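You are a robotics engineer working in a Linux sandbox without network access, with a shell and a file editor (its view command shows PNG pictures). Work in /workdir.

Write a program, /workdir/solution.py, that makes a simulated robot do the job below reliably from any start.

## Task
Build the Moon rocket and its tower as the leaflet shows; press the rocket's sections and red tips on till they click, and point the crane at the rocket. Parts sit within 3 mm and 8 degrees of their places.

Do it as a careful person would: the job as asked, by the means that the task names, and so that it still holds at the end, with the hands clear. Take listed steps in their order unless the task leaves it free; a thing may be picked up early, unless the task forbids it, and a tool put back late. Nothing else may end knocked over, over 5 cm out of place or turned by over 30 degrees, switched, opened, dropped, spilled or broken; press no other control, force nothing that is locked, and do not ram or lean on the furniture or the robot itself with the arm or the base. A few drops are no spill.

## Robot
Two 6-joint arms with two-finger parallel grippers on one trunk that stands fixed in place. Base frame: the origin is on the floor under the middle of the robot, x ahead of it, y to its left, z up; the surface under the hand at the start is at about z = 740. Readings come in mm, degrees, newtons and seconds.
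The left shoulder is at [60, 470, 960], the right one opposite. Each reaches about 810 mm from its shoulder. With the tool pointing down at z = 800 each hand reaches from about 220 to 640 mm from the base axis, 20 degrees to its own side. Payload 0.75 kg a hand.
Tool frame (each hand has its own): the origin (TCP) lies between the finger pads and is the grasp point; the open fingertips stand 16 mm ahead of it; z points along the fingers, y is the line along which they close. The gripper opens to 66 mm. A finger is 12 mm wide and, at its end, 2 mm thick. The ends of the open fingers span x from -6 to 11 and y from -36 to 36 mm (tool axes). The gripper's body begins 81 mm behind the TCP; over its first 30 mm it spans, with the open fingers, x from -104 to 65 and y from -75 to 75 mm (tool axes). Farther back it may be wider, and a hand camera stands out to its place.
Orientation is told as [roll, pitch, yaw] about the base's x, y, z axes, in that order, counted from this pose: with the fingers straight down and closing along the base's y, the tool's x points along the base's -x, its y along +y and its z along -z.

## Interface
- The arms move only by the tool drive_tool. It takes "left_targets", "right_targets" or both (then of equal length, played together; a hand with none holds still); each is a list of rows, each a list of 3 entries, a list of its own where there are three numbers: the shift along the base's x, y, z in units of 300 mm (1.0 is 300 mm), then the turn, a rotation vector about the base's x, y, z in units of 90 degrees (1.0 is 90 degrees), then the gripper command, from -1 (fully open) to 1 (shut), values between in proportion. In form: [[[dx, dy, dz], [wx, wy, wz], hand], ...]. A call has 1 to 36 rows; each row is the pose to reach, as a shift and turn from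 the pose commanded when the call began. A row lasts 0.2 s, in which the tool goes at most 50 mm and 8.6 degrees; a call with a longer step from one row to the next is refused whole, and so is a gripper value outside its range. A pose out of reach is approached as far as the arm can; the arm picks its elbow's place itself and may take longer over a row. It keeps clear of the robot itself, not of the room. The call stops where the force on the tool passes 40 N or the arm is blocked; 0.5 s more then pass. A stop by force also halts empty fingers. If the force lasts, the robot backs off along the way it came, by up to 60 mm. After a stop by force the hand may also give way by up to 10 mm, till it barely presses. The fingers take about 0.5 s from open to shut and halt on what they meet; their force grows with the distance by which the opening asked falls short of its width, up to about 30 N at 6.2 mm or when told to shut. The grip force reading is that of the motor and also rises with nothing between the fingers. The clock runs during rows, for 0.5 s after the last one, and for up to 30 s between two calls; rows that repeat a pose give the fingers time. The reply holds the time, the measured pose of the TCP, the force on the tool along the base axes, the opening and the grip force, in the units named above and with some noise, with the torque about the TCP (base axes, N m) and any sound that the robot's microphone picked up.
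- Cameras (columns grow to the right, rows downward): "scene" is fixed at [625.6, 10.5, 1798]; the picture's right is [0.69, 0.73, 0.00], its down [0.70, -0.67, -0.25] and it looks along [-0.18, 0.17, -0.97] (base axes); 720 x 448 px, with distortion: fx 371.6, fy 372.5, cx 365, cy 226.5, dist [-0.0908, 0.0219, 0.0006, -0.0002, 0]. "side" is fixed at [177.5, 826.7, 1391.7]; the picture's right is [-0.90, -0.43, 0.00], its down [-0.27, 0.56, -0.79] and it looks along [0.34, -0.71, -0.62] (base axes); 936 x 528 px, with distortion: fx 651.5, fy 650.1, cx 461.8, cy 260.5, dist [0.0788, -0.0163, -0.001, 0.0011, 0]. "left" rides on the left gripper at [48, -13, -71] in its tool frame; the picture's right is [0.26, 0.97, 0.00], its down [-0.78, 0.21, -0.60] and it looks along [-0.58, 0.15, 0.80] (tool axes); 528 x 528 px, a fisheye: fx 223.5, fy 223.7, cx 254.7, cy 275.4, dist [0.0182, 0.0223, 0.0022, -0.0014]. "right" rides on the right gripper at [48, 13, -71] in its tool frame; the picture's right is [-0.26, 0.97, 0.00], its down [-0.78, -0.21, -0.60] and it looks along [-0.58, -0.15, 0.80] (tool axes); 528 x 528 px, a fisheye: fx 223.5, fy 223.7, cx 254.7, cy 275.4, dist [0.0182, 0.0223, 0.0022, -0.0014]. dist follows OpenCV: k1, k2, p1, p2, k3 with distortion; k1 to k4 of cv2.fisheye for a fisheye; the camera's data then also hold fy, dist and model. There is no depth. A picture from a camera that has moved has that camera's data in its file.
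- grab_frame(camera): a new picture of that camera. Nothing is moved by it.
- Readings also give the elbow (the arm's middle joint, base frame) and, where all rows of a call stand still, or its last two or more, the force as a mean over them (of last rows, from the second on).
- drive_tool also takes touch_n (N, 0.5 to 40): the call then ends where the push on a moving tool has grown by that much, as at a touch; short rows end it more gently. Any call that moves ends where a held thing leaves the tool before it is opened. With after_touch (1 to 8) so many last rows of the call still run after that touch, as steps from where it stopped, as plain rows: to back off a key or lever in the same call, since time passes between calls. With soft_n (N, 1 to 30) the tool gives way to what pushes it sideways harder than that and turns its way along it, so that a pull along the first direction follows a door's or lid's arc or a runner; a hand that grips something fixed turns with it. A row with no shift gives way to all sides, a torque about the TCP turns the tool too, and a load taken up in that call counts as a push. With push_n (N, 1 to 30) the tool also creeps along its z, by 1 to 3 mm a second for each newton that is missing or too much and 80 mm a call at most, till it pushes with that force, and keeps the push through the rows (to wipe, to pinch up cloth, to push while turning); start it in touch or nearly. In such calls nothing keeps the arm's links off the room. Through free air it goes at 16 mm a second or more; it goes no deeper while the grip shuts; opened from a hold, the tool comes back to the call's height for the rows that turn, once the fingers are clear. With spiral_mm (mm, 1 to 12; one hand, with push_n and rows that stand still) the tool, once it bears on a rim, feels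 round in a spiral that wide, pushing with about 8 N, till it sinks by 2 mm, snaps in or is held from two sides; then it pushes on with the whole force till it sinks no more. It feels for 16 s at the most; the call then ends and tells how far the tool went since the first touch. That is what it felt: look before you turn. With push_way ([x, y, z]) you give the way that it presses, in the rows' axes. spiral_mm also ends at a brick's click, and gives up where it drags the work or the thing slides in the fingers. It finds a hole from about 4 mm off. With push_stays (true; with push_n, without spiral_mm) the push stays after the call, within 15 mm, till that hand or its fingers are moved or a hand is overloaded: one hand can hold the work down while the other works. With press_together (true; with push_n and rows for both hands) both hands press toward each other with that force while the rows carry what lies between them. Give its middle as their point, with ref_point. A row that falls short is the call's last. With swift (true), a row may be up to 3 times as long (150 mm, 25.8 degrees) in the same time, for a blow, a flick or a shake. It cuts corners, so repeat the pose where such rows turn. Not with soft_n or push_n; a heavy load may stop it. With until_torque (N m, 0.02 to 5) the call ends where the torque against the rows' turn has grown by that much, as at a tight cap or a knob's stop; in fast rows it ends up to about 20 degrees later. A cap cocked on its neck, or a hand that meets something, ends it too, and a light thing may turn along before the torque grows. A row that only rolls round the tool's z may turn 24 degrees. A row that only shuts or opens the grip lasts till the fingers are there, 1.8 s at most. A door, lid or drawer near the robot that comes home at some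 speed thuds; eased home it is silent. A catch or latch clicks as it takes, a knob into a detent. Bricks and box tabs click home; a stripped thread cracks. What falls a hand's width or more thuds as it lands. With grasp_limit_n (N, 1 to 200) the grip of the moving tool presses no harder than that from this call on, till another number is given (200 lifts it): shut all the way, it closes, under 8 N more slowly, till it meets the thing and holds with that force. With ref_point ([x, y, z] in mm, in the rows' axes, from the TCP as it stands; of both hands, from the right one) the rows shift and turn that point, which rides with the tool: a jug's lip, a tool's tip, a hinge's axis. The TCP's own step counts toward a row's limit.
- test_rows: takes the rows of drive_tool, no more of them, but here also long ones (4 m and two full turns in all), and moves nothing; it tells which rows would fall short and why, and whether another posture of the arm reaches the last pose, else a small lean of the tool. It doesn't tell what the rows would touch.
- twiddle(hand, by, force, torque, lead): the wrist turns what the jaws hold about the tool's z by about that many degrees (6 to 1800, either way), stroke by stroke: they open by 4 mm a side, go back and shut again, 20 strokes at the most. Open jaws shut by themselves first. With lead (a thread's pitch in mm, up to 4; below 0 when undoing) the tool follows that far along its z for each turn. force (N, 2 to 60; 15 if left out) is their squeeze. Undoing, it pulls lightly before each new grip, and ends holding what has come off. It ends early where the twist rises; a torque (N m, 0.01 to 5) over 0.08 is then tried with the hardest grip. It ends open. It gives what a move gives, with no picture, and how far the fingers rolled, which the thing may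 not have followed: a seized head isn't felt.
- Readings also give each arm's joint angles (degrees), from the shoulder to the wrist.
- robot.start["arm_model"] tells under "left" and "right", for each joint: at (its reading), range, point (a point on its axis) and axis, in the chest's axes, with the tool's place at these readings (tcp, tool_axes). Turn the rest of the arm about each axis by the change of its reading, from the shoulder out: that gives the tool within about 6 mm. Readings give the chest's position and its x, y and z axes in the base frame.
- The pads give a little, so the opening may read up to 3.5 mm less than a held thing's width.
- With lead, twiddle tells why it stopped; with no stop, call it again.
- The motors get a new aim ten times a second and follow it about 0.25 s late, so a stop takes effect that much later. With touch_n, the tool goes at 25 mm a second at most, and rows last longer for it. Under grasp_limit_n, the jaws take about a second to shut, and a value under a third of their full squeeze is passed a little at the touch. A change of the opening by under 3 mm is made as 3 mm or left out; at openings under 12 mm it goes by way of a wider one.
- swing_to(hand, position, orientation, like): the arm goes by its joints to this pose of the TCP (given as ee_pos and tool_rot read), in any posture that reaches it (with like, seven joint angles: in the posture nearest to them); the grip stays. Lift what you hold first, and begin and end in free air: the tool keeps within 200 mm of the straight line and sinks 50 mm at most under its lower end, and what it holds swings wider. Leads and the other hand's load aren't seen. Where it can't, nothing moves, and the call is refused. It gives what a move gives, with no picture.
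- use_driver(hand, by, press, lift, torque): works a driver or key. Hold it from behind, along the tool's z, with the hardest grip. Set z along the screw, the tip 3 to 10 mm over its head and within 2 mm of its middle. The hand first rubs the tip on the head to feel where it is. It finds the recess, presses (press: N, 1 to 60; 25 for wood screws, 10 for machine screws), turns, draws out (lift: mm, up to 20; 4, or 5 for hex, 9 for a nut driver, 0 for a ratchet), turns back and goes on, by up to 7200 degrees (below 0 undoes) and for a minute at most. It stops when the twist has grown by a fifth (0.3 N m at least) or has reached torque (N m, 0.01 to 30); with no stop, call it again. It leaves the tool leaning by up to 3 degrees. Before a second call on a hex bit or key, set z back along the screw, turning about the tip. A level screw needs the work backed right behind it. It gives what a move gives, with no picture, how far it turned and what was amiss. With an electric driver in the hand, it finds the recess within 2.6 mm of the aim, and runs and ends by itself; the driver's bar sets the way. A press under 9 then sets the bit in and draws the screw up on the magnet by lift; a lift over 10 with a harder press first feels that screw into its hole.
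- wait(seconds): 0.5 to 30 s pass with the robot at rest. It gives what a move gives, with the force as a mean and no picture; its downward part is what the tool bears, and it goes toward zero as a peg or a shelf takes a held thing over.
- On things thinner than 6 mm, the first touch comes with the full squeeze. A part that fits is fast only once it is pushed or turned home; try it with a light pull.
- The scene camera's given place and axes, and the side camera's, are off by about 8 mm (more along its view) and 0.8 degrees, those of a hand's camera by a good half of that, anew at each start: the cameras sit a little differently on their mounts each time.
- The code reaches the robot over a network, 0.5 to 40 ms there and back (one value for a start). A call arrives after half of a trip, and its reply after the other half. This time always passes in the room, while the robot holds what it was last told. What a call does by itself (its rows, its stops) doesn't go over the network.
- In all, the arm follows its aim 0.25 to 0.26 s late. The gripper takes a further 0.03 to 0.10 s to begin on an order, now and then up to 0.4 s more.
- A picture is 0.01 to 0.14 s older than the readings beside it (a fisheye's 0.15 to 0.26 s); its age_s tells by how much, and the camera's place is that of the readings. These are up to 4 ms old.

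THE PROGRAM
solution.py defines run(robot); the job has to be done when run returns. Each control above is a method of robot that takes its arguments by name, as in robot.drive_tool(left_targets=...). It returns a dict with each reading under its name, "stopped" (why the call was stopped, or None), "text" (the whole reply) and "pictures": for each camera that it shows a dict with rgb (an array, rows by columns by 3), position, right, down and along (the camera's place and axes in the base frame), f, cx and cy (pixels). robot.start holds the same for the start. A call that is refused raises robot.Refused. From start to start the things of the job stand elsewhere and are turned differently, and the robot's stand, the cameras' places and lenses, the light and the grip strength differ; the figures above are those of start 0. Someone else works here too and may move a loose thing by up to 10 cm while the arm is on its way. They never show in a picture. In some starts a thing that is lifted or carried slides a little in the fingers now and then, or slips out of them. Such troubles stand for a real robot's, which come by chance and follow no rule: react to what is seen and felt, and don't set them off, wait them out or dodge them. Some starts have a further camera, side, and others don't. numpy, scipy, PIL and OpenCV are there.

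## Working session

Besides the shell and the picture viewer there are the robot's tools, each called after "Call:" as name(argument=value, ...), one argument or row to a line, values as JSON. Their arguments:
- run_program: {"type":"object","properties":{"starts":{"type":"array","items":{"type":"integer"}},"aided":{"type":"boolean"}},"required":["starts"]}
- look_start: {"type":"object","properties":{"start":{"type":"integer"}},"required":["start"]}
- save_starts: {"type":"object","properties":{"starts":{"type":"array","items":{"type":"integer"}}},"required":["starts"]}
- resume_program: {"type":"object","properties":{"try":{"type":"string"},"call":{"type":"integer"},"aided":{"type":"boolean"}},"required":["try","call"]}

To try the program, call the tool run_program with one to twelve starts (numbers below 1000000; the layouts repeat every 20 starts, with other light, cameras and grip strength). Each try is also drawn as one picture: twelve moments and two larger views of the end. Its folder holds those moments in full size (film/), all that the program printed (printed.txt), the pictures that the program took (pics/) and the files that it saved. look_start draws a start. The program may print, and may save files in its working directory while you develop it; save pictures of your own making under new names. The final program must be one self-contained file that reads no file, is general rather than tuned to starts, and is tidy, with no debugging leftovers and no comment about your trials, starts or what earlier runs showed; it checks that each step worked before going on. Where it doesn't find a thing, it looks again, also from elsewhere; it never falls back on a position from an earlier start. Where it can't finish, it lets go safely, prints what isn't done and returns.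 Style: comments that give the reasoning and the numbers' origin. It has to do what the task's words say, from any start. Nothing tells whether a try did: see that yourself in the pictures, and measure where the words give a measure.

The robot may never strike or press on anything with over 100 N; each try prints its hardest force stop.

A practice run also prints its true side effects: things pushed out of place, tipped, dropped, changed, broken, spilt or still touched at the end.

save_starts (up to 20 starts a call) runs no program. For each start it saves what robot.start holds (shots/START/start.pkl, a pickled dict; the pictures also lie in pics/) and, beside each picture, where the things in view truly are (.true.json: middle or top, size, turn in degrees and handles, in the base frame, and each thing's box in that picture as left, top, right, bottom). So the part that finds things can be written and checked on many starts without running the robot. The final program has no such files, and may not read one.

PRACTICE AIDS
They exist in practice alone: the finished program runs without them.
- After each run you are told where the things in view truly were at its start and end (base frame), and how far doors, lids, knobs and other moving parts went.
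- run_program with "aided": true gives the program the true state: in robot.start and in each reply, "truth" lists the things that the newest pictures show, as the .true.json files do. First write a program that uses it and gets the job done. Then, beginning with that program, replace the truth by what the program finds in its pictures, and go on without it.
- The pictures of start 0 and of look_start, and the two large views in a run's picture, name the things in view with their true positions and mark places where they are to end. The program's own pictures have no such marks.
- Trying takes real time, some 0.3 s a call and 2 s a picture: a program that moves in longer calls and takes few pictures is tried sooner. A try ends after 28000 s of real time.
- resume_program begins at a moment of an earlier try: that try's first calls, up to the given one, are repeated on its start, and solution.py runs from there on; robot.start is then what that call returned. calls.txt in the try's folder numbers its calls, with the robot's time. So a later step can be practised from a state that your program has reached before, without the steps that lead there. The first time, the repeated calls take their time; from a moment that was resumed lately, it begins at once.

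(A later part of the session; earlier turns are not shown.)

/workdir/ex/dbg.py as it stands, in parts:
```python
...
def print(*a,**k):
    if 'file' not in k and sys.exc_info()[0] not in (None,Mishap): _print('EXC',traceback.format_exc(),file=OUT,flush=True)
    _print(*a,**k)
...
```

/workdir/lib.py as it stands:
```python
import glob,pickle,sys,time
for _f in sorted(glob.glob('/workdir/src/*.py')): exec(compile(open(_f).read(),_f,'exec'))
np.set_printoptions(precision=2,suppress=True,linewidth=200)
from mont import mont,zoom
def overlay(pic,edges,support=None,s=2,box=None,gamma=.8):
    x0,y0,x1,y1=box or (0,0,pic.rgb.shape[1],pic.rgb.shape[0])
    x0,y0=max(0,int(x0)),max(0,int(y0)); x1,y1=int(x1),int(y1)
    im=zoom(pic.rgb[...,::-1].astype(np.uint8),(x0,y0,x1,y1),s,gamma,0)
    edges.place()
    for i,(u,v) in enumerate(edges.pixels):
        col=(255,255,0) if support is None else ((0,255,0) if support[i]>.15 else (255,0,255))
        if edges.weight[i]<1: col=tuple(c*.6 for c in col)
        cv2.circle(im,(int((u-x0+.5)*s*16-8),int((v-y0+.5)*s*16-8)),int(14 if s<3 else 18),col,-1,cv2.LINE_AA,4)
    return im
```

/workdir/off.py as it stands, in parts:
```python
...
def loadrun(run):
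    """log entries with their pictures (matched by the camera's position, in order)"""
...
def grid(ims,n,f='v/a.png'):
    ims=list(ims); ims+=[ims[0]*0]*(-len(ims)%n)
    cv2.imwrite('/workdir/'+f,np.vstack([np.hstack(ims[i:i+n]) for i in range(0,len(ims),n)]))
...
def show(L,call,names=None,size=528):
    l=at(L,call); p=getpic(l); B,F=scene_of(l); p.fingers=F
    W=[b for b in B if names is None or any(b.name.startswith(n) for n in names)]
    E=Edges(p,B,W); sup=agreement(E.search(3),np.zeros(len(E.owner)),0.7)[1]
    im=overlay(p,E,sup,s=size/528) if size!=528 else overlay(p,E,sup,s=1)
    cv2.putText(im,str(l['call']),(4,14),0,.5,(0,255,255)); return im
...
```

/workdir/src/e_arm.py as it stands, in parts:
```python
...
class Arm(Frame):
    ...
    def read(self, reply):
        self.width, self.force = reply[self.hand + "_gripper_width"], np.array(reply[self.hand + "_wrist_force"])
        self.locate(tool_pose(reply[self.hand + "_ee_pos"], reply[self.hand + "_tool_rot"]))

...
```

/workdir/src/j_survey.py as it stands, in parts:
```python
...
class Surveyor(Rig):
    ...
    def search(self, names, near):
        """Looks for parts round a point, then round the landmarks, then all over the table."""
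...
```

View /workdir/v/a.png

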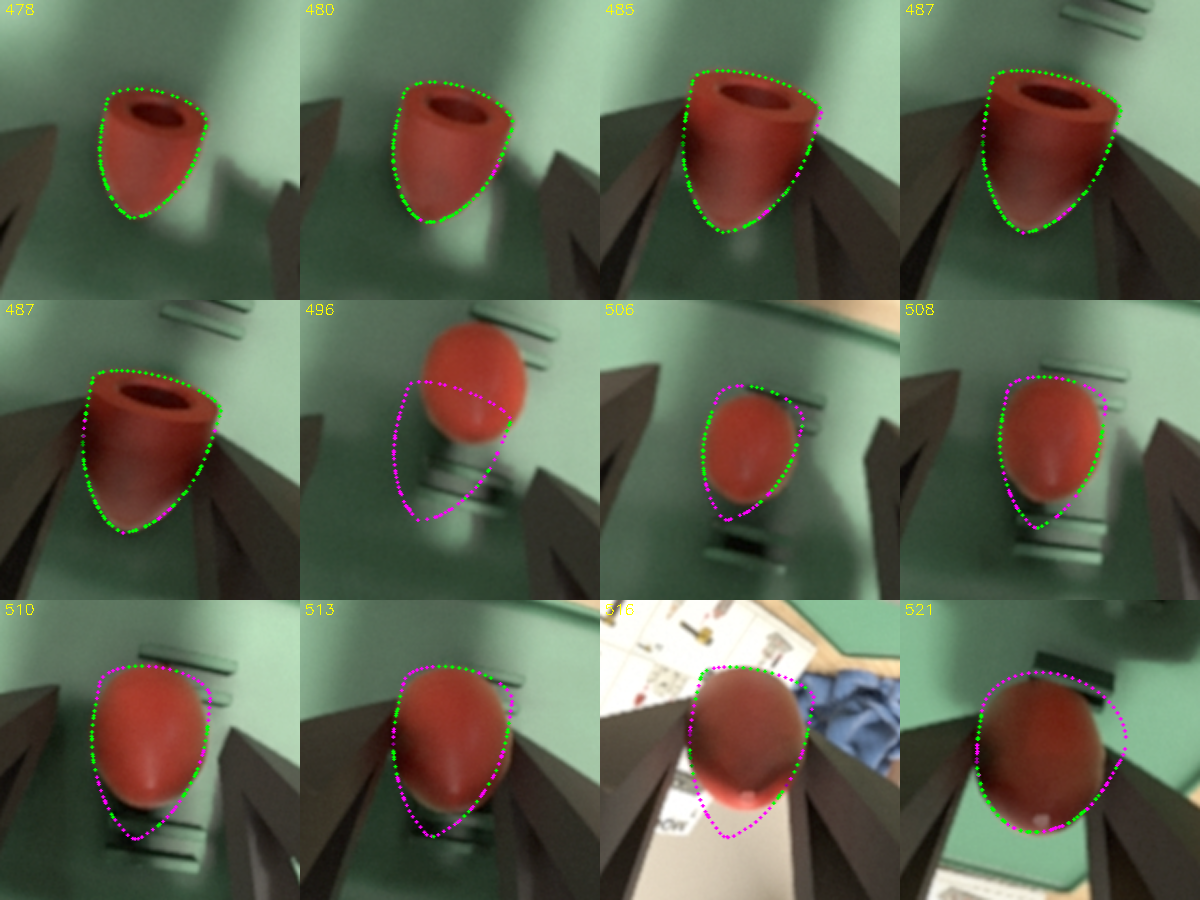

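```bash
cd /workdir; grep -E "MISHAP|INJECT|EXC|PUT_AWAY|DRAW|SEARCH|TAKE|RELOC|FIND (tail|pad)" runs/039_start103/log.txt | cut -c1-150; echo; sed -n '/INJECT pad/,$p' runs/039_start103/log.txt | head -70 | cut -c1-200
```

```text
           FIND pad 0.95 [418. -87. 740.] yaw 89 lean 0 views 1 cpu 0.4
           FIND tail 0.74 [390. 303. 744.] yaw -2 lean 0 views 12 cpu 5.6
  34    89 INJECT pad [401.7 -73.1] 89.43447840688117 -> [404.8 -31.7] 71.06445867555452
  34    89 TAKE tail [390. 303. 744.] lean 0 left tilt 12 grip [ 0.  0. 23.] to tail section
  45       MISHAP the pad has been moved
  45   138  PUT_AWAY
  60       MISHAP the tail isn't where it was
  68   188  RELOCATE
           FIND pad 0.98 [404. -78. 740.] yaw 89 lean 0 views 3 cpu 1.0
  68   188  SEARCH
           FIND tail 0.47 [297.  49. 740.] yaw 6 lean 0 views 4 cpu 4.5
           FIND tail 0.48 [297.  49. 740.] yaw 7 lean 0 views 4 cpu 4.4
           FIND tail 0.53 [297.  49. 740.] yaw 7 lean 0 views 3 cpu 2.3
           FIND tail 0.53 [297.  49. 740.] yaw 7 lean 0 views 3 cpu 2.4
  84   261 TAKE tail [297.  49. 740.] lean 0 right tilt 12 grip [ 0.  0. 23.] to tail section
  87       MISHAP the tail isn't where it was
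  87   272  SEARCH
           FIND tail 0.50 [298.  47. 740.] yaw 6 lean 0 views 4 cpu 3.7
           FIND tail 0.48 [298.  47. 740.] yaw 7 lean 0 views 4 cpu 4.2
           FIND tail 0.54 [298.  48. 740.] yaw 6 lean 0 views 3 cpu 2.3
           FIND tail 0.56 [298.  48. 740.] yaw 96 lean 0 views 3 cpu 2.2
 104   338 TAKE tail [298.  48. 740.] lean 0 right tilt 12 grip [ 0.  0. 23.] to tail section
 109       MISHAP the tail isn't where it was
 109   350  SEARCH
           FIND tail 0.50 [298.  48. 740.] yaw 7 lean 0 views 4 cpu 3.4
           FIND tail 0.50 [298.  48. 740.] yaw 7 lean 0 views 4 cpu 3.9
 120   398 TAKE tail [298.  48. 740.] lean 0 right tilt 12 grip [ 0.  0. 23.] to tail section
 123       MISHAP the tail isn't where it was
           FIND pad 0.95 [418. -87. 740.] yaw 89 lean 0 views 1 cpu 0.3
           FIND tail 0.34 [ 273. -264.  774.] yaw -146 lean 96 views 12 cpu 6.0
           FIND tail 0.34 [ 270. -264.  773.] yaw 126 lean 91 views 12 cpu 5.9
 155   492  SEARCH
           FIND tail 0.18 [558. 291. 768.] yaw -110 lean 82 views 4 cpu 2.5
           FIND tail 0.15 [560. 285. 768.] yaw -70 lean 83 views 4 cpu 2.5
           FIND tail 0.61 [303.  72. 771.] yaw 60 lean 92 views 3 cpu 2.7
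           FIND tail 0.66 [306.  71. 772.] yaw 131 lean 95 views 3 cpu 2.7
 169   558 TAKE tail [306.  71. 772.] lean 95 left tilt 54 grip [ 0.  0. 23.] to tail section
 171       MISHAP the tail faces another way
 173   582 TAKE tail [282.  49. 772.] lean 97 right tilt 62 grip [ 0.  0. 23.] to tail section
 176       MISHAP the tail faces another way
 178   603 TAKE tail [287.  56. 775.] lean 104 left tilt -90 grip [ 0.  0. 23.] to [393.  83. 777.]
 181       MISHAP the tail isn't where it was
 181   615  SEARCH
           FIND tail 0.52 [309.  61. 771.] yaw 35 lean 96 views 4 cpu 4.0
           FIND tail 0.51 [308.  63. 774.] yaw 61 lean 99 views 4 cpu 4.4
 190   638 TAKE tail [308.  63. 774.] lean 99 left tilt 105 grip [ 0.  0. 23.] to [371. 262. 779.]
 196       MISHAP the tail was in the fingers' way
 197   665  SEARCH
           FIND tail 0.56 [306.  56. 773.] yaw 29 lean 96 views 4 cpu 4.0
           FIND tail 0.56 [310.  53. 769.] yaw 31 lean 93 views 4 cpu 4.0
 207   685 TAKE tail [310.  53. 769.] lean 93 left tilt -105 grip [ 0.  0. 23.] to [412. 277. 776.]
 209       MISHAP the tail faces another way
 209   703 TAKE tail [288.  19. 769.] lean 96 left tilt 62 grip [ 0.  0. 23.] to tail section
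 211       MISHAP the tail isn't where it was
 211   709  SEARCH
           FIND tail 0.55 [298.  38. 740.] yaw 11 lean 0 views 4 cpu 3.7
           FIND tail 0.55 [298.  38. 740.] yaw 11 lean 0 views 4 cpu 3.7
 220   747 TAKE tail [298.  38. 740.] lean 0 right tilt 0 grip [ 0.  0. 23.] to tail section
 223       MISHAP the tail isn't where it was
 223       MISHAP one step has failed too often

  34    89 INJECT pad [401.7 -73.1] 89.43447840688117 -> [404.8 -31.7] 71.06445867555452
  34    89 TAKE tail [390. 303. 744.] lean 0 left tilt 12 grip [ 0.  0. 23.] to tail section
  35   124  travel left [390. 303. 834.] [ 0.7 -0.4 -0.4] q [-33.  14. 119.  18.  42. -77.] bias [-0.1 -0.   0.1 -0.   0.   0.1]
  36   124   look g 0.57/121 arm [-0.2  0.2  0.6] | tail 0.86/336 [ 0.1 -2.6  0.   0.   0.   0.1]  
  37   126   move [ 0.  -0.6 -0.4]  F [ 0.9 -1.4  0.5]
  38   126   look g 0.58/112 arm [ 0.1  0.1 -0.1] | tail 0.80/497 [ 0.  -0.2  0.   0.   0.  -0. ]  
  39   128   move [0.3 0.5 0.3]  F [1.1 0.  2.8]
  40   128   look g 0.54/83 arm [ 0.5 -0.2 -0.3] | tail 0.81/544 [ 0.1 -0.3  0.   0.   0.   0. ]  
  41   130   grip 0 -> 58.9 22.2 [ 0.9 -0.3 -0.2]
  42   132   move [-1.5  0.8 -1.1]  F [ 0.2  0.2 -3.7]
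  43   132   look g 0.55/77 arm [0. 0. 0.] | tail 0.82/548 [-0.2 -0.1  0.   0.4  0.2 -0. ]  
  43   132  MOUNT
  44   138  travel left [419.   5. 827.] [-0.9 -1.3  1.9] q [-54.  48.  61.   7.  60. -27.] bias [ 0.  -0.   0.1 -0.  -0.2  0. ]
  45   138     missed pad 0.09/612
  45   138   look g 0.94/80 b 0.92/25 MOVED[ 0.  -6.7  0.5] arm [ 0.3  0.3 -0.6] | tail 0.86/543 [-0.   0.   0.1 -0.   0.1  0.1] part [-0.5 -0.9 36.   0.  -0.3 -0.2] LOST ['pad']
  45   138   look g 0.94/80 b 0.92/25 MOVED[ 0.  -6.7  0.5] arm [ 0.3  0.3 -0.6] | tail 0.86/543 [-0.   0.   0.1 -0.   0.1  0.1] part [-0.5 -0.9 36.   0.  -0.3 -0.2] LOST ['pad']
  45       MISHAP the pad has been moved
  45   138  PUT_AWAY
  45   138  SET_DOWN
  46   142  travel left [305.  54. 795.] [ 0.7 -0.4  0.5] q [-60.  32.  98.   2.  38.  -5.] bias [ 0.  -0.   0.2 -0.  -0.2  0.1]
  47   142     missed blue tray 0.33/41
  47   142     missed pad 0.09/316
  47   142   look g 0.94/124 arm [ 0.4 -1.1 -0.3] | tail 0.83/546 [-0.1  0.   0.1 -0.  -0.1  0.1]  LOST ['pad']
  47   142   look g 0.94/124 arm [ 0.4 -1.1 -0.3] | tail 0.83/546 [-0.1  0.   0.1 -0.  -0.1  0.1]  LOST ['pad']
  48   145   move [-0.4 -1.6  4.4]  F [-0.7  0.6 10.9]
  49   146   move [-0.4 -1.6  4.4]  F [-4.2  4.1 10.8]
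  50   148   move [ 0.2 -2.8 10.3]  F [-7.   9.9 22.4]
  51   150     bear 4 trim [0. 0.] off [-0.9 -0.8  7.9 -0.1  0.1 -0.1] F [0.  0.  2.6] w 58.9
  52   151     bear 4 trim [0.8 0.6] off [-1.2 -0.5  7.9  0.   0.2 -0.1] F [-0.6 -0.2  1.9] w 58.9
  53   152     bear 4 trim [1.7 1. ] off [-1.2 -0.4  7.9  0.   0.2 -0.2] F [ 0.2 -0.9  1.8] w 58.9
  54   153     bear 8 trim [2.6 1.3] off [-0.9 -0.5  7.6 -0.2  0.1 -0.3] F [-0.7 -1.2  5.5] w 58.9
  55   155     bear 8 trim [3.3 1.7] off [-1.  -0.2  7.8 -0.1  0.2 -0.2] F [-0.9  0.   5. ] w 58.9
  56   156     bear 8 trim [3.5 1.8] off [-1.  -0.2  7.8 -0.1  0.2 -0.2] F [-1.5 -0.3  4.9] w 58.9
  57   157     bear 0 trim [0. 0.] off [-0.3 -0.1  7.7 -0.   0.  -0.1] F [ 1.3 -1.  -0.5] w 58.9
  58   159   grip 66.0 -> 66.0 0.1 [-0.1  0.7  0. ]
  59   161   move [-1.2  1.  -3.6]  F [-0.6  0.  -2.6]
  60   161     missed pad 0.14/448
  60   161   look g 0.95/129 MOVED[ 2.6 -3.7 -0.2] b 0.51/59 MOVED[ 2.4 -1.9 -0.5] arm [ 2.4 -3.5  0.2] | tail 0.25/461 [-0.5  0.7  0.   0.   0.   4.6]  LOST ['pad']
  60   161   look g 0.95/129 MOVED[ 2.6 -3.7 -0.2] b 0.51/59 MOVED[ 2.4 -1.9 -0.5] arm [ 2.4 -3.5  0.2] | tail 0.25/461 [-0.5  0.7  0.   0.   0.   4.6]  LOST ['pad']
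  60       MISHAP the tail isn't where it was
  62   172  travel left [ 280.  520. 1040.] [1.2 1.4 0. ] q [ 13. -26. 119.   2.  87.   9.] bias [ 0.1  0.1  0.2  0.1 -0.2 -0.1]
  63   178  travel right [ 364.  -91. 1000.] [-0.6  0.2  0.1] q [53. 19. 76. -1. 73.  0.] bias [-0.1  0.1 -0.1  0.   0.1 -0.1]
  64   178     missed pad 0.09/373
  64   178   look g 0.96/79 b 0.94/88 MOVED[-1.5  4.2  0.7] arm [-0.9 -1.  -0.1]  LOST ['tail', 'pad']
  64   178   look g 0.96/79 b 0.94/88 MOVED[-1.5  4.2  0.7] arm [-0.9 -1.  -0.1]  LOST ['tail', 'pad']
  65   182  travel right [364. -91. 970.] [ 1.1 -0.   1.1] q [55. 22. 77. -8. 71. 44.] bias [-0.1  0.1 -0.1  0.   0.1  0. ]
  66   182     missed pad 0.08/396
  66   182   look g 0.92/75 b 0.93/131 arm [ 0.2 -0.9 -0.6]  LOST ['tail', 'pad']
  66   182   look g 0.92/75 b 0.93/131 arm [ 0.2 -0.9 -0.6]  LOST ['tail', 'pad']
  67   188  travel right [364. -91. 970.] [ 1.5  0.9 -0.6] q [ 50.  23.  77.   6.  71. -44.] bias [-0.   0.   0.   0.1  0.1 -0.1]
  68   188     missed pad 0.12/399
  68   188   look g 0.95/108 b 0.93/97 arm [ 0.2 -0.3 -0.3]  LOST ['tail', 'pad']
  68   188   look g 0.95/108 b 0.93/97 arm [ 0.2 -0.3 -0.3]  LOST ['tail', 'pad']
  68   188  RELOCATE
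           FIND pad 0.98 [404. -78. 740.] yaw 89 lean 0 views 3 cpu 1.0
  68   188  SEARCH
  69   196  travel right [ 280. -520. 1040.] [ 0.4 -0.   0.8] q [-10. -25. 119.  -1.  85. -12.] bias [ 0.1 -0.1  0.1 -0.   0.   0.1]
  70   203  travel left [269. 116. 950.] [ 0.5 -1.2 -0.4] q [-60.   6. 105.   2.  59.  -6.] bias [ 0.1 -0.1  0.2 -0.  -0.1  0.1]
  71   203   look g 0.83/205 b 1.00/32 p 0.85/394 arm [-0.3  1.4  1. ]  
  72   207  travel left [269. 116. 925.] [ 0.9  0.6 -0.6] q [-57.   9. 106.  -6.  57.  41.] bias [ 0.1  0.1 -0.  -0.1  0.1  0.2]
  73   207   look g 0.68/136 b 0.97/64 p 0.87/290 arm [-0.1  0.5  0.6]  
  74   213  travel left [269. 116. 925.] [-0.4  0.4 -1.8] q [-63.  10. 105.  10.  58. -53.] bias [ 0.1  0.  -0.  -0.1 -0.   0.2]
  75   213   look g 0.83/240 b 0.88/35 p 0.81/272 arm [-1.   0.2  0.9]  
  76   216  travel left [269. 116. 905.] [ 0.9 -0.6  1.1] q [-60.  21.  92.   2.  77.  -5.] bias [ 0.   0.1 -0.  -0.   0.1  0. ]
  77   216   look g 0.78/243 b 1.00/40 p 0.86/446 arm [0.2 0.7 1.3]  
  77   216  ALIGN [-1.1 -0.8 -0.6] [0. 0. 0.]
           FIND tail 0.47 [297.  49. 740.] yaw 6 lean 0 views 4 cpu 4.5
           FIND tail 0.48 [297.  49. 740.] yaw 7 lean 0 views 4 cpu 4.4
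  78   230  travel left [286.  61. 950.] [-0.3 -0.5 -0.7] q [-62.  16.  90.   2.  64.  -5.] bias [ 0.   0.   0.1  0.  -0.2 -0. ]
  79   230   look g 0.95/188 b 1.00/34 p 0.86/450 arm [-0.1 -0.2  0.2]  
```

```bash
cd /workdir; export OMP_NUM_THREADS=1; python - <<'E'
from off import *
L=loadrun('039_start103')
grid([show(L,c,size=420) for c in (47,60,71,77,86,87)],3)
E
```

```text
(no output)
```

View /workdir/v/a.png

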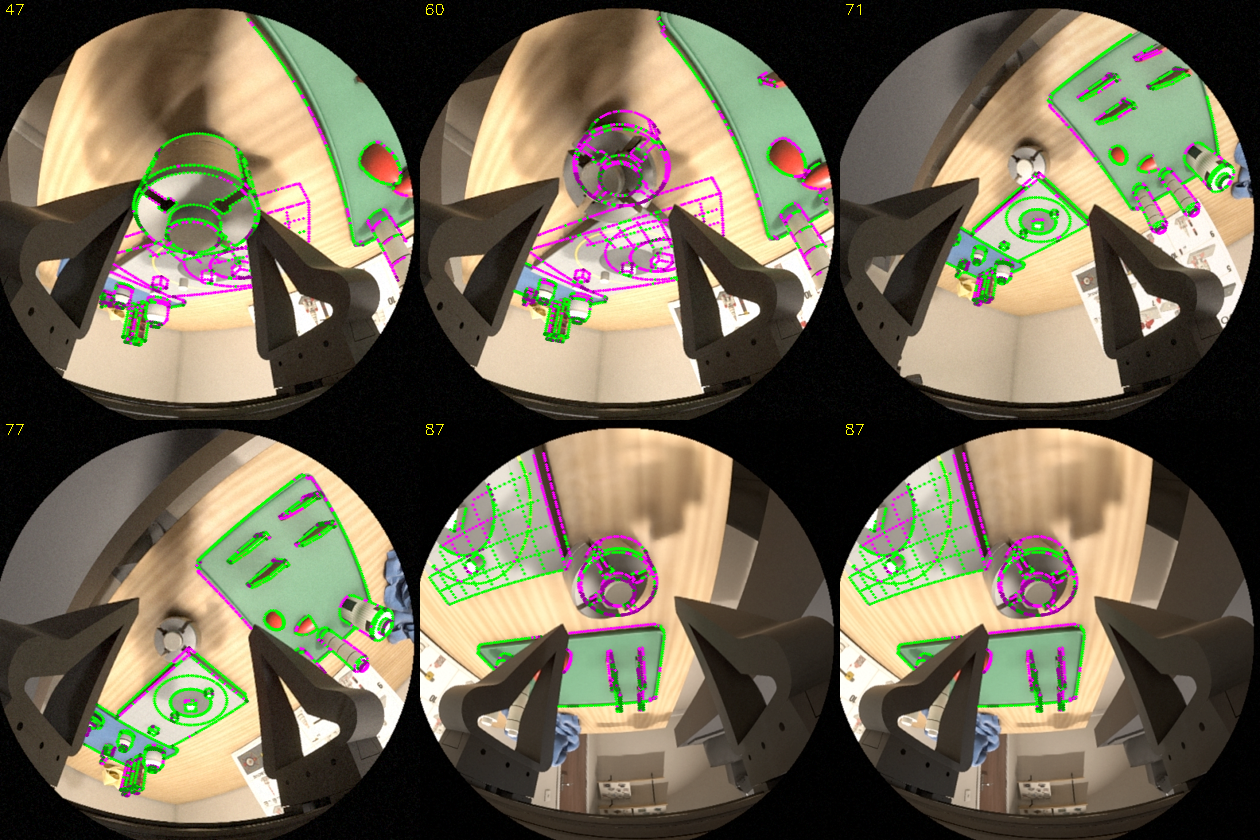

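```bash
cd /workdir; python - <<'E'
import glob,re
for f in sorted(glob.glob('runs/03[2-9]_start*/log.txt')):
    L=open(f).read().split('\n'); out=[]; name=''
    for i,l in enumerate(L):
        if 'TAKE' in l: name=l.split()[3]+('L' if int(l.split('lean ')[1].split()[0])>30 else '')
        if 'SET_DOWN' in l:
            z=None
            for m in L[i+1:i+40]:
                if ' grip ' in m: break
                g=re.search(r'off \[([^\]]*)\]',m)
                if g: z=float(g.group(1).split()[2])
                g=re.search(r'move \[([^\]]*)\]',m)
                if g: z=float(g.group(1).split()[2])-2
            out.append('%s %.1f'%(name,z if z is not None else 99))
    if out: print(f[5:18],'; '.join(out))
E
grep -E "MISHAP|INJECT|EXC|PUT_AWAY|DRAW|TAKE|RELOC|FIND.*views [34] " runs/039_start107/log.txt | sed -n '/INJECT drop/,$p' | cut -c1-130 | awk '!/FIND/||(n++%2)'
```

```text
032_start48/l second -0.2; escape 2.4; tower 0.7; tower 0.0; crane 0.5
032_start49/l tower 0.9; tower 0.6; crane -0.4
032_start51/l crane -0.6
033_start64/l booster -1.2
033_start70/l tipL -0.4; escape 0.5; crane -0.7
033_start72/l tower 0.4; tower 0.5; crane 0.5
035_start64/l crane -0.1
035_start73/l ring 0.7; crane 2.2
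035_start74/l escape 4.8
035_start75/l booster -1.1
036_start76/l crane -0.3
036_start77/l fin -0.2; fin -0.6; booster 0.7
036_start78/l tower 0.4; crane -0.9
036_start79/l tower 0.7; tower 1.8; crane 0.1
037_start80/l second 0.2; escape 0.9; tower 2.3; crane 0.1
037_start81/l crane -0.3
037_start82/l crane -0.4
037_start85/l fin 0.2; booster -0.8; tower 3.7
037_start87/l fin 0.1; fin 0.4; fin -0.4; booster 0.0; tip 8.3; tower 1.0; tower 1.3
038_start83/l fin 1.7; booster 0.0; booster 0.1; booster 0.1; booster 0.4; booster 0.1
038_start89/l tower 0.6; tower -0.4; crane -1.1
038_start90/l booster -1.2; tipL 1.7; escape -0.9
038_start91/l crane -0.6
038_start92/l tower 0.4; tower -0.4; crane -1.2
039_start103/ tail 7.7
039_start107/ fin 1.0; fin 0.8; fin -0.2; booster -2.7; tipL 1.3
039_start108/ tail 0.3; tipL 6.1; tipL 2.7; tipL 99.0; tipL 99.0; tipL 99.0; tipL 99.0; tipL 99.0; tipL 99.0; tipL 99.0; tipL 99.0; tipL 99.0
 291   613 INJECT drop booster 34
 295       MISHAP the booster isn't in the fingers
 300       MISHAP the booster isn't where it was
           FIND booster 0.65 [321. -17. 753.] yaw -83 lean 93 views 4 cpu 2.3
 310       MISHAP the booster can't be brought to its place by either hand
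           FIND booster 0.59 [268.  66. 752.] yaw -156 lean 91 views 4 cpu 2.1
 318       MISHAP the booster can't be brought to its place by either hand
           FIND booster 0.87 [268.  66. 752.] yaw -109 lean 90 views 4 cpu 1.6
 328   730 TAKE booster [268.  66. 752.] lean 90 right tilt -54 grip [ 0.  0. 80.] to booster
 339   749 INJECT drop booster 48
 344       MISHAP the booster isn't in the fingers
 344   768  PUT_AWAY
 346       MISHAP the booster has slipped out
           FIND booster 0.60 [321. -29. 750.] yaw 36 lean 89 views 4 cpu 1.7
 355       MISHAP the booster can't be brought to its place by either hand
           FIND booster 0.14 [366. 321. 757.] yaw -142 lean 93 views 4 cpu 1.7
           FIND booster 0.06 [385. 445. 760.] yaw 81 lean 98 views 3 cpu 1.4
           FIND booster 0.32 [221. 357. 732.] yaw 102 lean 66 views 3 cpu 1.8
           FIND booster 0.36 [644. 319. 746.] yaw -86 lean 84 views 3 cpu 1.1
           FIND booster 0.63 [264.  65. 752.] yaw -152 lean 90 views 3 cpu 1.5
 413   989 TAKE booster [264.  65. 752.] lean 90 right tilt -49 grip [ 0.  0. 80.] to booster
 437  1044 TAKE tip [467. 203. 760.] lean 102 left tilt 90 grip [ 0.  0. 13.] to red tip
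 449  1066 INJECT drop tip 45
 454       MISHAP the tip isn't in the fingers
 454  1084  PUT_AWAY
 456       MISHAP the tip has slipped out
           FIND tip 0.00 [513. -16. 762.] yaw 8 lean 0 views 4 cpu 2.0
           FIND tip 0.00 [506. -24. 762.] yaw 1 lean 0 views 3 cpu 1.6
           FIND tip 0.30 [488. -47. 777.] yaw -90 lean 102 views 3 cpu 1.5
           FIND tip 0.49 [444. -13. 779.] yaw 132 lean 110 views 3 cpu 1.8
 490  1189 TAKE tip [ 555. -431.  744.] lean 0 right tilt 24 grip [ 0.  0. 13.] to red tip
 492       MISHAP the tip isn't where it was
           FIND tip 0.62 [ 563. -384.  758.] yaw -163 lean 98 views 4 cpu 2.0
 502  1235 TAKE tip [419. 154. 744.] lean 0 left tilt 43 grip [ 0.  0. 13.] to red tip
 541       MISHAP the tip can't be brought to its place by either hand
           FIND tip 0.66 [ 556. -424.  744.] yaw 0 lean 0 views 4 cpu 2.0
 551  1326 TAKE tip [ 556. -424.  744.] lean 0 right tilt 24 grip [ 0.  0. 13.] to red tip
 554       MISHAP the tip isn't where it was
           FIND tip 0.00 [ 576. -306.  744.] yaw -1 lean 0 views 4 cpu 1.5
           FIND tip 0.09 [ 557. -276.  759.] yaw 134 lean 102 views 3 cpu 1.3
           FIND tip 0.09 [ 645. -316.  740.] yaw -3 lean 0 views 3 cpu 1.0
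           FIND tip 0.22 [ 545. -408.  759.] yaw 116 lean 102 views 3 cpu 1.6
           FIND tip 0.00 views 3 cpu 0.9
           FIND tip 0.56 [430. -56. 779.] yaw 35 lean 110 views 3 cpu 0.9
 593       MISHAP the tip can't be brought to its place by either hand
           FIND tip 0.00 views 4 cpu 2.5
           FIND tip 0.03 [577.  54. 740.] yaw -2 lean 0 views 3 cpu 1.7
           FIND tip 0.29 [447. -36. 778.] yaw -111 lean 105 views 3 cpu 1.9
           FIND tip 0.12 [475. -36. 777.] yaw 172 lean 103 views 3 cpu 1.4
           FIND tip 0.00 views 3 cpu 0.9
           FIND tip 0.55 [ 566. -346.  758.] yaw 157 lean 100 views 3 cpu 1.5
 631       MISHAP the tip can't be brought to its place by either hand
           FIND tip 0.00 views 4 cpu 1.1
           FIND tip 0.64 [ 558. -431.  740.] yaw -7 lean 0 views 3 cpu 1.7
 645       MISHAP the tip can't be brought to its place by either hand
 670  1668 TAKE tip [466. 199. 761.] lean 115 left tilt -62 grip [ 0.  0. 13.] to [387.  15. 758.]
 695  1756 TAKE tip [390.  14. 757.] lean 115 right tilt -62 grip [ 0.  0. 13.] to red tip
 737  1828 TAKE ring [ 363. -240.  744.] lean 0 right tilt 12 grip [ 0.  0. 14.] to black ring
 775  1885 TAKE second [ 545. -256.  744.] lean 0 right tilt 24 grip [ 0.  0. 34.] to second stage
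 811  1939 TAKE third [ 453. -241.  744.] lean 0 right tilt 24 grip [ 0.  0. 21.] to third stage
 823  1959 INJECT drop third 56
 827       MISHAP the third isn't in the fingers
 827  1969  PUT_AWAY
 829       MISHAP the third has slipped out
 837  1988 TAKE third [ 450. -240.  744.] lean 0 right tilt 24 grip [ 0.  0. 21.] to third stage
 875  2046 TAKE capsule [ 355. -312.  744.] lean 0 right tilt 24 grip [ 0.  0. 15.] to capsule
 886  2064 INJECT drop capsule 33
 891       MISHAP the capsule isn't in the fingers
 891  2077  PUT_AWAY
 893       MISHAP the capsule has slipped out
           FIND capsule 0.49 [ 452. -115.  779.] yaw -15 lean 113 views 4 cpu 1.9
 901       MISHAP the capsule can't be brought to its place by either hand
           FIND capsule 0.35 [ 431. -132.  780.] yaw -65 lean 118 views 4 cpu 1.9
           FIND capsule 0.52 [ 430. -109.  778.] yaw 146 lean 99 views 3 cpu 1.5
 915       MISHAP the capsule can't be brought to its place by either hand
           FIND capsule 0.57 [ 430. -111.  777.] yaw 145 lean 106 views 4 cpu 2.0
           FIND capsule 0.56 [ 452. -111.  780.] yaw 3 lean 113 views 3 cpu 1.5
 929       MISHAP the capsule can't be brought to its place by either hand
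           FIND capsule 0.42 [ 440. -130.  779.] yaw -46 lean 116 views 4 cpu 2.0
           FIND capsule 0.55 [ 448. -111.  784.] yaw -5 lean 130 views 3 cpu 1.7
 943       MISHAP the capsule can't be brought to its place by either hand
 969  2339 TAKE capsule [ 359. -307.  744.] lean 0 right tilt -34 grip [ 0.  0. 15.] to capsule
 979  2354 INJECT drop capsule 35
 984       MISHAP the capsule isn't in the fingers
 984  2368  PUT_AWAY
 986       MISHAP the capsule has slipped out
           FIND capsule 0.52 [ 452. -112.  770.] yaw 171 lean 80 views 4 cpu 1.9
 995       MISHAP the capsule can't be brought to its place by either hand
           FIND capsule 0.48 [ 442. -128.  771.] yaw 170 lean 83 views 4 cpu 2.0
1003       MISHAP the capsule can't be brought to its place by either hand
           FIND capsule 0.50 [ 450. -116.  781.] yaw 4 lean 122 views 4 cpu 2.1
1011       MISHAP the capsule can't be brought to its place by either hand
           FIND capsule 0.46 [ 443. -133.  781.] yaw -40 lean 117 views 4 cpu 1.9
           FIND capsule 0.58 [ 430. -109.  778.] yaw 167 lean 109 views 3 cpu 1.5
1025       MISHAP the capsule can't be brought to its place by either hand
           FIND capsule 0.44 [ 444. -132.  779.] yaw -48 lean 108 views 4 cpu 2.4
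1033       MISHAP the capsule can't be brought to its place by either hand
           FIND capsule 0.40 [ 434. -116.  780.] yaw -25 lean 112 views 4 cpu 1.9
           FIND capsule 0.53 [ 452. -111.  779.] yaw 2 lean 112 views 3 cpu 1.8
1047       MISHAP the capsule can't be brought to its place by either hand
1047       MISHAP one step has failed too often
```

```bash
cd /workdir; python - <<'E'
import glob,re,collections
S=collections.defaultdict(list)
for f in sorted(glob.glob('runs/03[2-8]_start*/log.txt')):
    for l in open(f):
        m=re.search(r'FIND (\w+) ([\d.]+) .*lean (\d+) views (\d+)',l)
        if m and int(m[4]) in (2,3,4) and float(m[2])>.45: S[m[1]].append(m[2][1:]+('L' if int(m[3])>30 else '')+'@'+f[14:16])
for k,v in S.items(): print(k,*v)
E
grep -l -E "slipped out|isn't in the fingers" runs/0[23]*/log.txt; grep -A32 "TAKE tip.*to \[" runs/037_start87/log.txt | sed -n '/SET_DOWN/,$p' | cut -c1-170 | head -24
```

```text
booster .68@48 .89@49 .71@49 .76@50 .46L@50 .47L@50 .65@50 .68@51 .70@51 .75@60 .73L@72 .79@72 .46L@83 .46L@83 .48L@83 .48L@83 .47L@83 .69@83 .80@83 .60L@83 .73L@83 .82@83
second .78@48 .74@50 .74@60 .58@64 .59@64 .73@79
tip .75L@48 .90L@48 .91L@50 .88L@50 .91L@50 .92L@50 .93L@50 .90L@50 .93L@50 .82@60 .88@80 .91L@82 .90L@82 .89L@85 .88L@85 .96@87 .96@87 .96@91
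tower .75@48 .84@48 .68L@60 .68L@60
capsule .61L@48 .75@48 .68L@60 .60L@60 .85@87
first .68@51 .60@60 .62@64 .63@64
ring .88@51 .52@60 .89@60 .51@60 .91@60 .93@60 .61@60 .68@60 .46@60 .69L@60 .74@60 .64@60 .92@73 .80@75
fin .64@60 .88@60 .80@75
third .52L@60 .48L@60 .68@60
crane .77@60 .47@60 .55@60 .75@64 .80@64 .88@64 .82@64 .82@64 .88@64 .80@64 .88@64 .89@64
escape .47@60 .52@60 .65@76 .76@77
tail .72@60 .76@86
pad .92@64
runs/035_start64/log.txt
runs/039_start107/log.txt
runs/039_start108/log.txt
 351   709  SET_DOWN
 352   715  travel left [325. -18. 782.] [-4.3 -1.6  1.2] q [-62.  58.  49.   0.  77.  -0.] bias [ 0.3  0.2 -0.   0.1 -0.1  0.2]
 353   715   look g 0.36/57 b 1.00/38 p 0.56/199 arm [-0.2  0.2  0.6] | tip 0.95/113 [-0.2 -0.1 -0.4  0.2  0.   0. ] part [-3.6 -1.7 26.9 -0.4  0.2 -0.4] 
 354   717   move [ 1.5  0.7 -0.1] part [ 1.5  0.7  4.9  0.   0.  -0.1] F [-3.5  6.6  2.2]
 355   719   move [ 2.3 -0.2  4.7] part [ 2.4 -0.3  2.7 -0.2 -0.1  0. ] F [-2.7  6.3  8.1]
 356   720     bear 4 trim [0. 0.] off [ 2.3 -0.3  2.7 -0.2 -0.1  0. ] F [ 3.9 -4.8  3. ] w 24.6
 357   722     bear 4 trim [-1.9  0.2] off [ 2.2 -0.3  2.7 -0.1 -0.2  0.1] F [ 4.1 -4.7  2.2] w 24.6
 358   723     bear 4 trim [-3.5  0.5] off [ 1.5  0.7  1.7 -0.1 -0.2  0.2] F [ 3.1 -3.8  1.3] w 24.6
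 359   724     bear 8 trim [-3.5 -0.1] off [ 0.5  0.7  2.  -0.2 -0.2  0.1] F [ 2.8 -4.   5.8] w 24.6
 360   726     bear 8 trim [-3.5 -0.7] off [ 0.4  0.8  2.  -0.2 -0.2  0.1] F [ 1.7 -1.1  4.7] w 24.6
 361   727     bear 8 trim [-3.5 -1.3] off [-0.1  1.2  1.8 -0.  -0.1  0.1] F [-0.2  4.7  4.9] w 24.6
 362   728     bear 0 trim [0. 0.] off [ 1.3 -1.8  8.3 -0.3 -0.3  0.1] F [-3.3  6.7  1.7] w 24.6
 363   730   grip 42.0 -> 41.7 0.0 [ 0.1 -0.1 -0. ]
 364   732   move [ 0.8 -0.9 -0.3]  F [ 1.9 -3.5 -2.8]
 365   732   look g 0.70/82 b 1.00/48 p 0.49/243 arm [-0.6  0.1  0. ] | tip 0.12/91 [2.4 0.5 0.  0.  0.  0. ]  
 365       MISHAP the tip isn't where it was
 365   732  SEARCH
 367   742  travel left [ 280.  520. 1040.] [-0.5 -1.2 -2.5] q [ 12. -25. 119.   1.  85.  14.] bias [ 0.3  0.  -0.1 -0.  -0.   0.2]
 368   750  travel right [288. -76. 950.] [-3.1  0.1 -1.6] q [61. 16. 91. -2. 64.  5.] bias [-0.1  0.  -0.   0.1  0.  -0.2]
 369   750   look g 0.98/106 b 0.99/91 p 0.94/278 arm [-0.4  0.4  1.5]  
 370   754  travel right [288. -76. 925.] [0.4 1.6 0.9] q [63. 19. 91. -9. 63. 50.] bias [-0.1  0.   0.1  0.1 -0.  -0.1]
 371   754   look g 0.89/76 b 0.95/121 p 0.91/262 arm [-0.8 -0.2  0.6]  
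 372   759  travel right [288. -76. 925.] [ 2.2 -1.  -0.4] q [ 57.  19.  91.   6.  63. -42.] bias [ 0.   0.   0.1  0.  -0.1  0.1]
```

```bash
cd /workdir; grep -E "MISHAP|PUT_AWAY|TAKE|FIND.*views [34] " runs/038_start83/log.txt | sed -n '/TAKE booster/,/TAKE tip/p' | cut -c1-130; for r in runs/03[5-8]_start*; do echo "${r:5}: $(grep MISHAP $r/log.txt | sed 's/.*MISHAP the //; s/.*MISHAP //' | sort | uniq -c | sed 's/^ *//' | tr '\n' ';')"; done | cut -c1-330
```

```text
 224   476 TAKE booster [477. 171. 744.] lean 0 left tilt 12 grip [ 0.  0. 80.] to booster
 245   506 TAKE booster [479. 228. 744.] lean 0 left tilt 24 grip [ 0.  0. 91.] to booster
 255       MISHAP there is no room on the way
 255   521  PUT_AWAY
 262   536 TAKE booster [479. 230. 744.] lean 0 left tilt 24 grip [ 0.  0. 91.] to booster
 274       MISHAP there is no room on the way
 274   550  PUT_AWAY
 281   565 TAKE booster [480. 229. 744.] lean 0 left tilt 24 grip [ 0.  0. 91.] to booster
 291       MISHAP there is no room on the way
 291   577  PUT_AWAY
 298   592 TAKE booster [481. 228. 744.] lean 0 left tilt 24 grip [ 0.  0. 91.] to booster
 307       MISHAP there is no room on the way
 307   603  PUT_AWAY
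 314   618 TAKE booster [482. 227. 744.] lean 0 left tilt 24 grip [ 0.  0. 91.] to booster
 323       MISHAP there is no room on the way
 323   630  PUT_AWAY
           FIND booster 0.00 views 4 cpu 1.0
           FIND booster 0.00 views 4 cpu 1.0
           FIND booster 0.60 [571. 189. 753.] yaw 166 lean 86 views 3 cpu 1.1
           FIND booster 0.73 [489. 225. 851.] yaw -58 lean 179 views 3 cpu 1.1
 370       MISHAP the booster can't be brought to its place by either hand
           FIND booster 0.45 [611. 303. 746.] yaw -41 lean 83 views 4 cpu 1.7
           FIND booster 0.45 [611. 303. 746.] yaw -68 lean 83 views 4 cpu 1.6
           FIND booster 0.82 [485. 226. 744.] yaw 0 lean 0 views 3 cpu 0.2
 384   814 TAKE booster [485. 226. 744.] lean 0 left tilt 34 grip [ 0.  0. 91.] to booster
 465   940 TAKE tip [428. 219. 759.] lean 100 left tilt -75 grip [ 0.  0. 13.] to red tip
035_start64: 2 arm was stopped on its way;2 first has slipped out;1 second isn't where it was;
035_start73: 1 black ring didn't find its seat;1 ring isn't where it was;
035_start74: 
035_start75: 1 ring isn't where it was;1 something near the fin has been moved;
036_start76: 1 something near the capsule has been moved;
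036_start77: 1 escape isn't where it was;
036_start78: 1 tower sits too far askew in the fingers;
036_start79: 1 second isn't where it was;
037_start80: 1 tip isn't where it was;
037_start81: 
037_start82: 1 tip isn't where it was;
037_start85: 1 tip isn't in its place;
037_start87: 1 something near the ring has been moved;2 tip isn't where it was;
038_start83: 1 booster can't be brought to its place by either hand;5 there is no room on the way;
038_start86: 1 tail isn't where it was;
038_start88: 
038_start89: 
038_start90: 1 booster has shifted in the fingers;
038_start91: 1 tip isn't where it was;
038_start92: 
```

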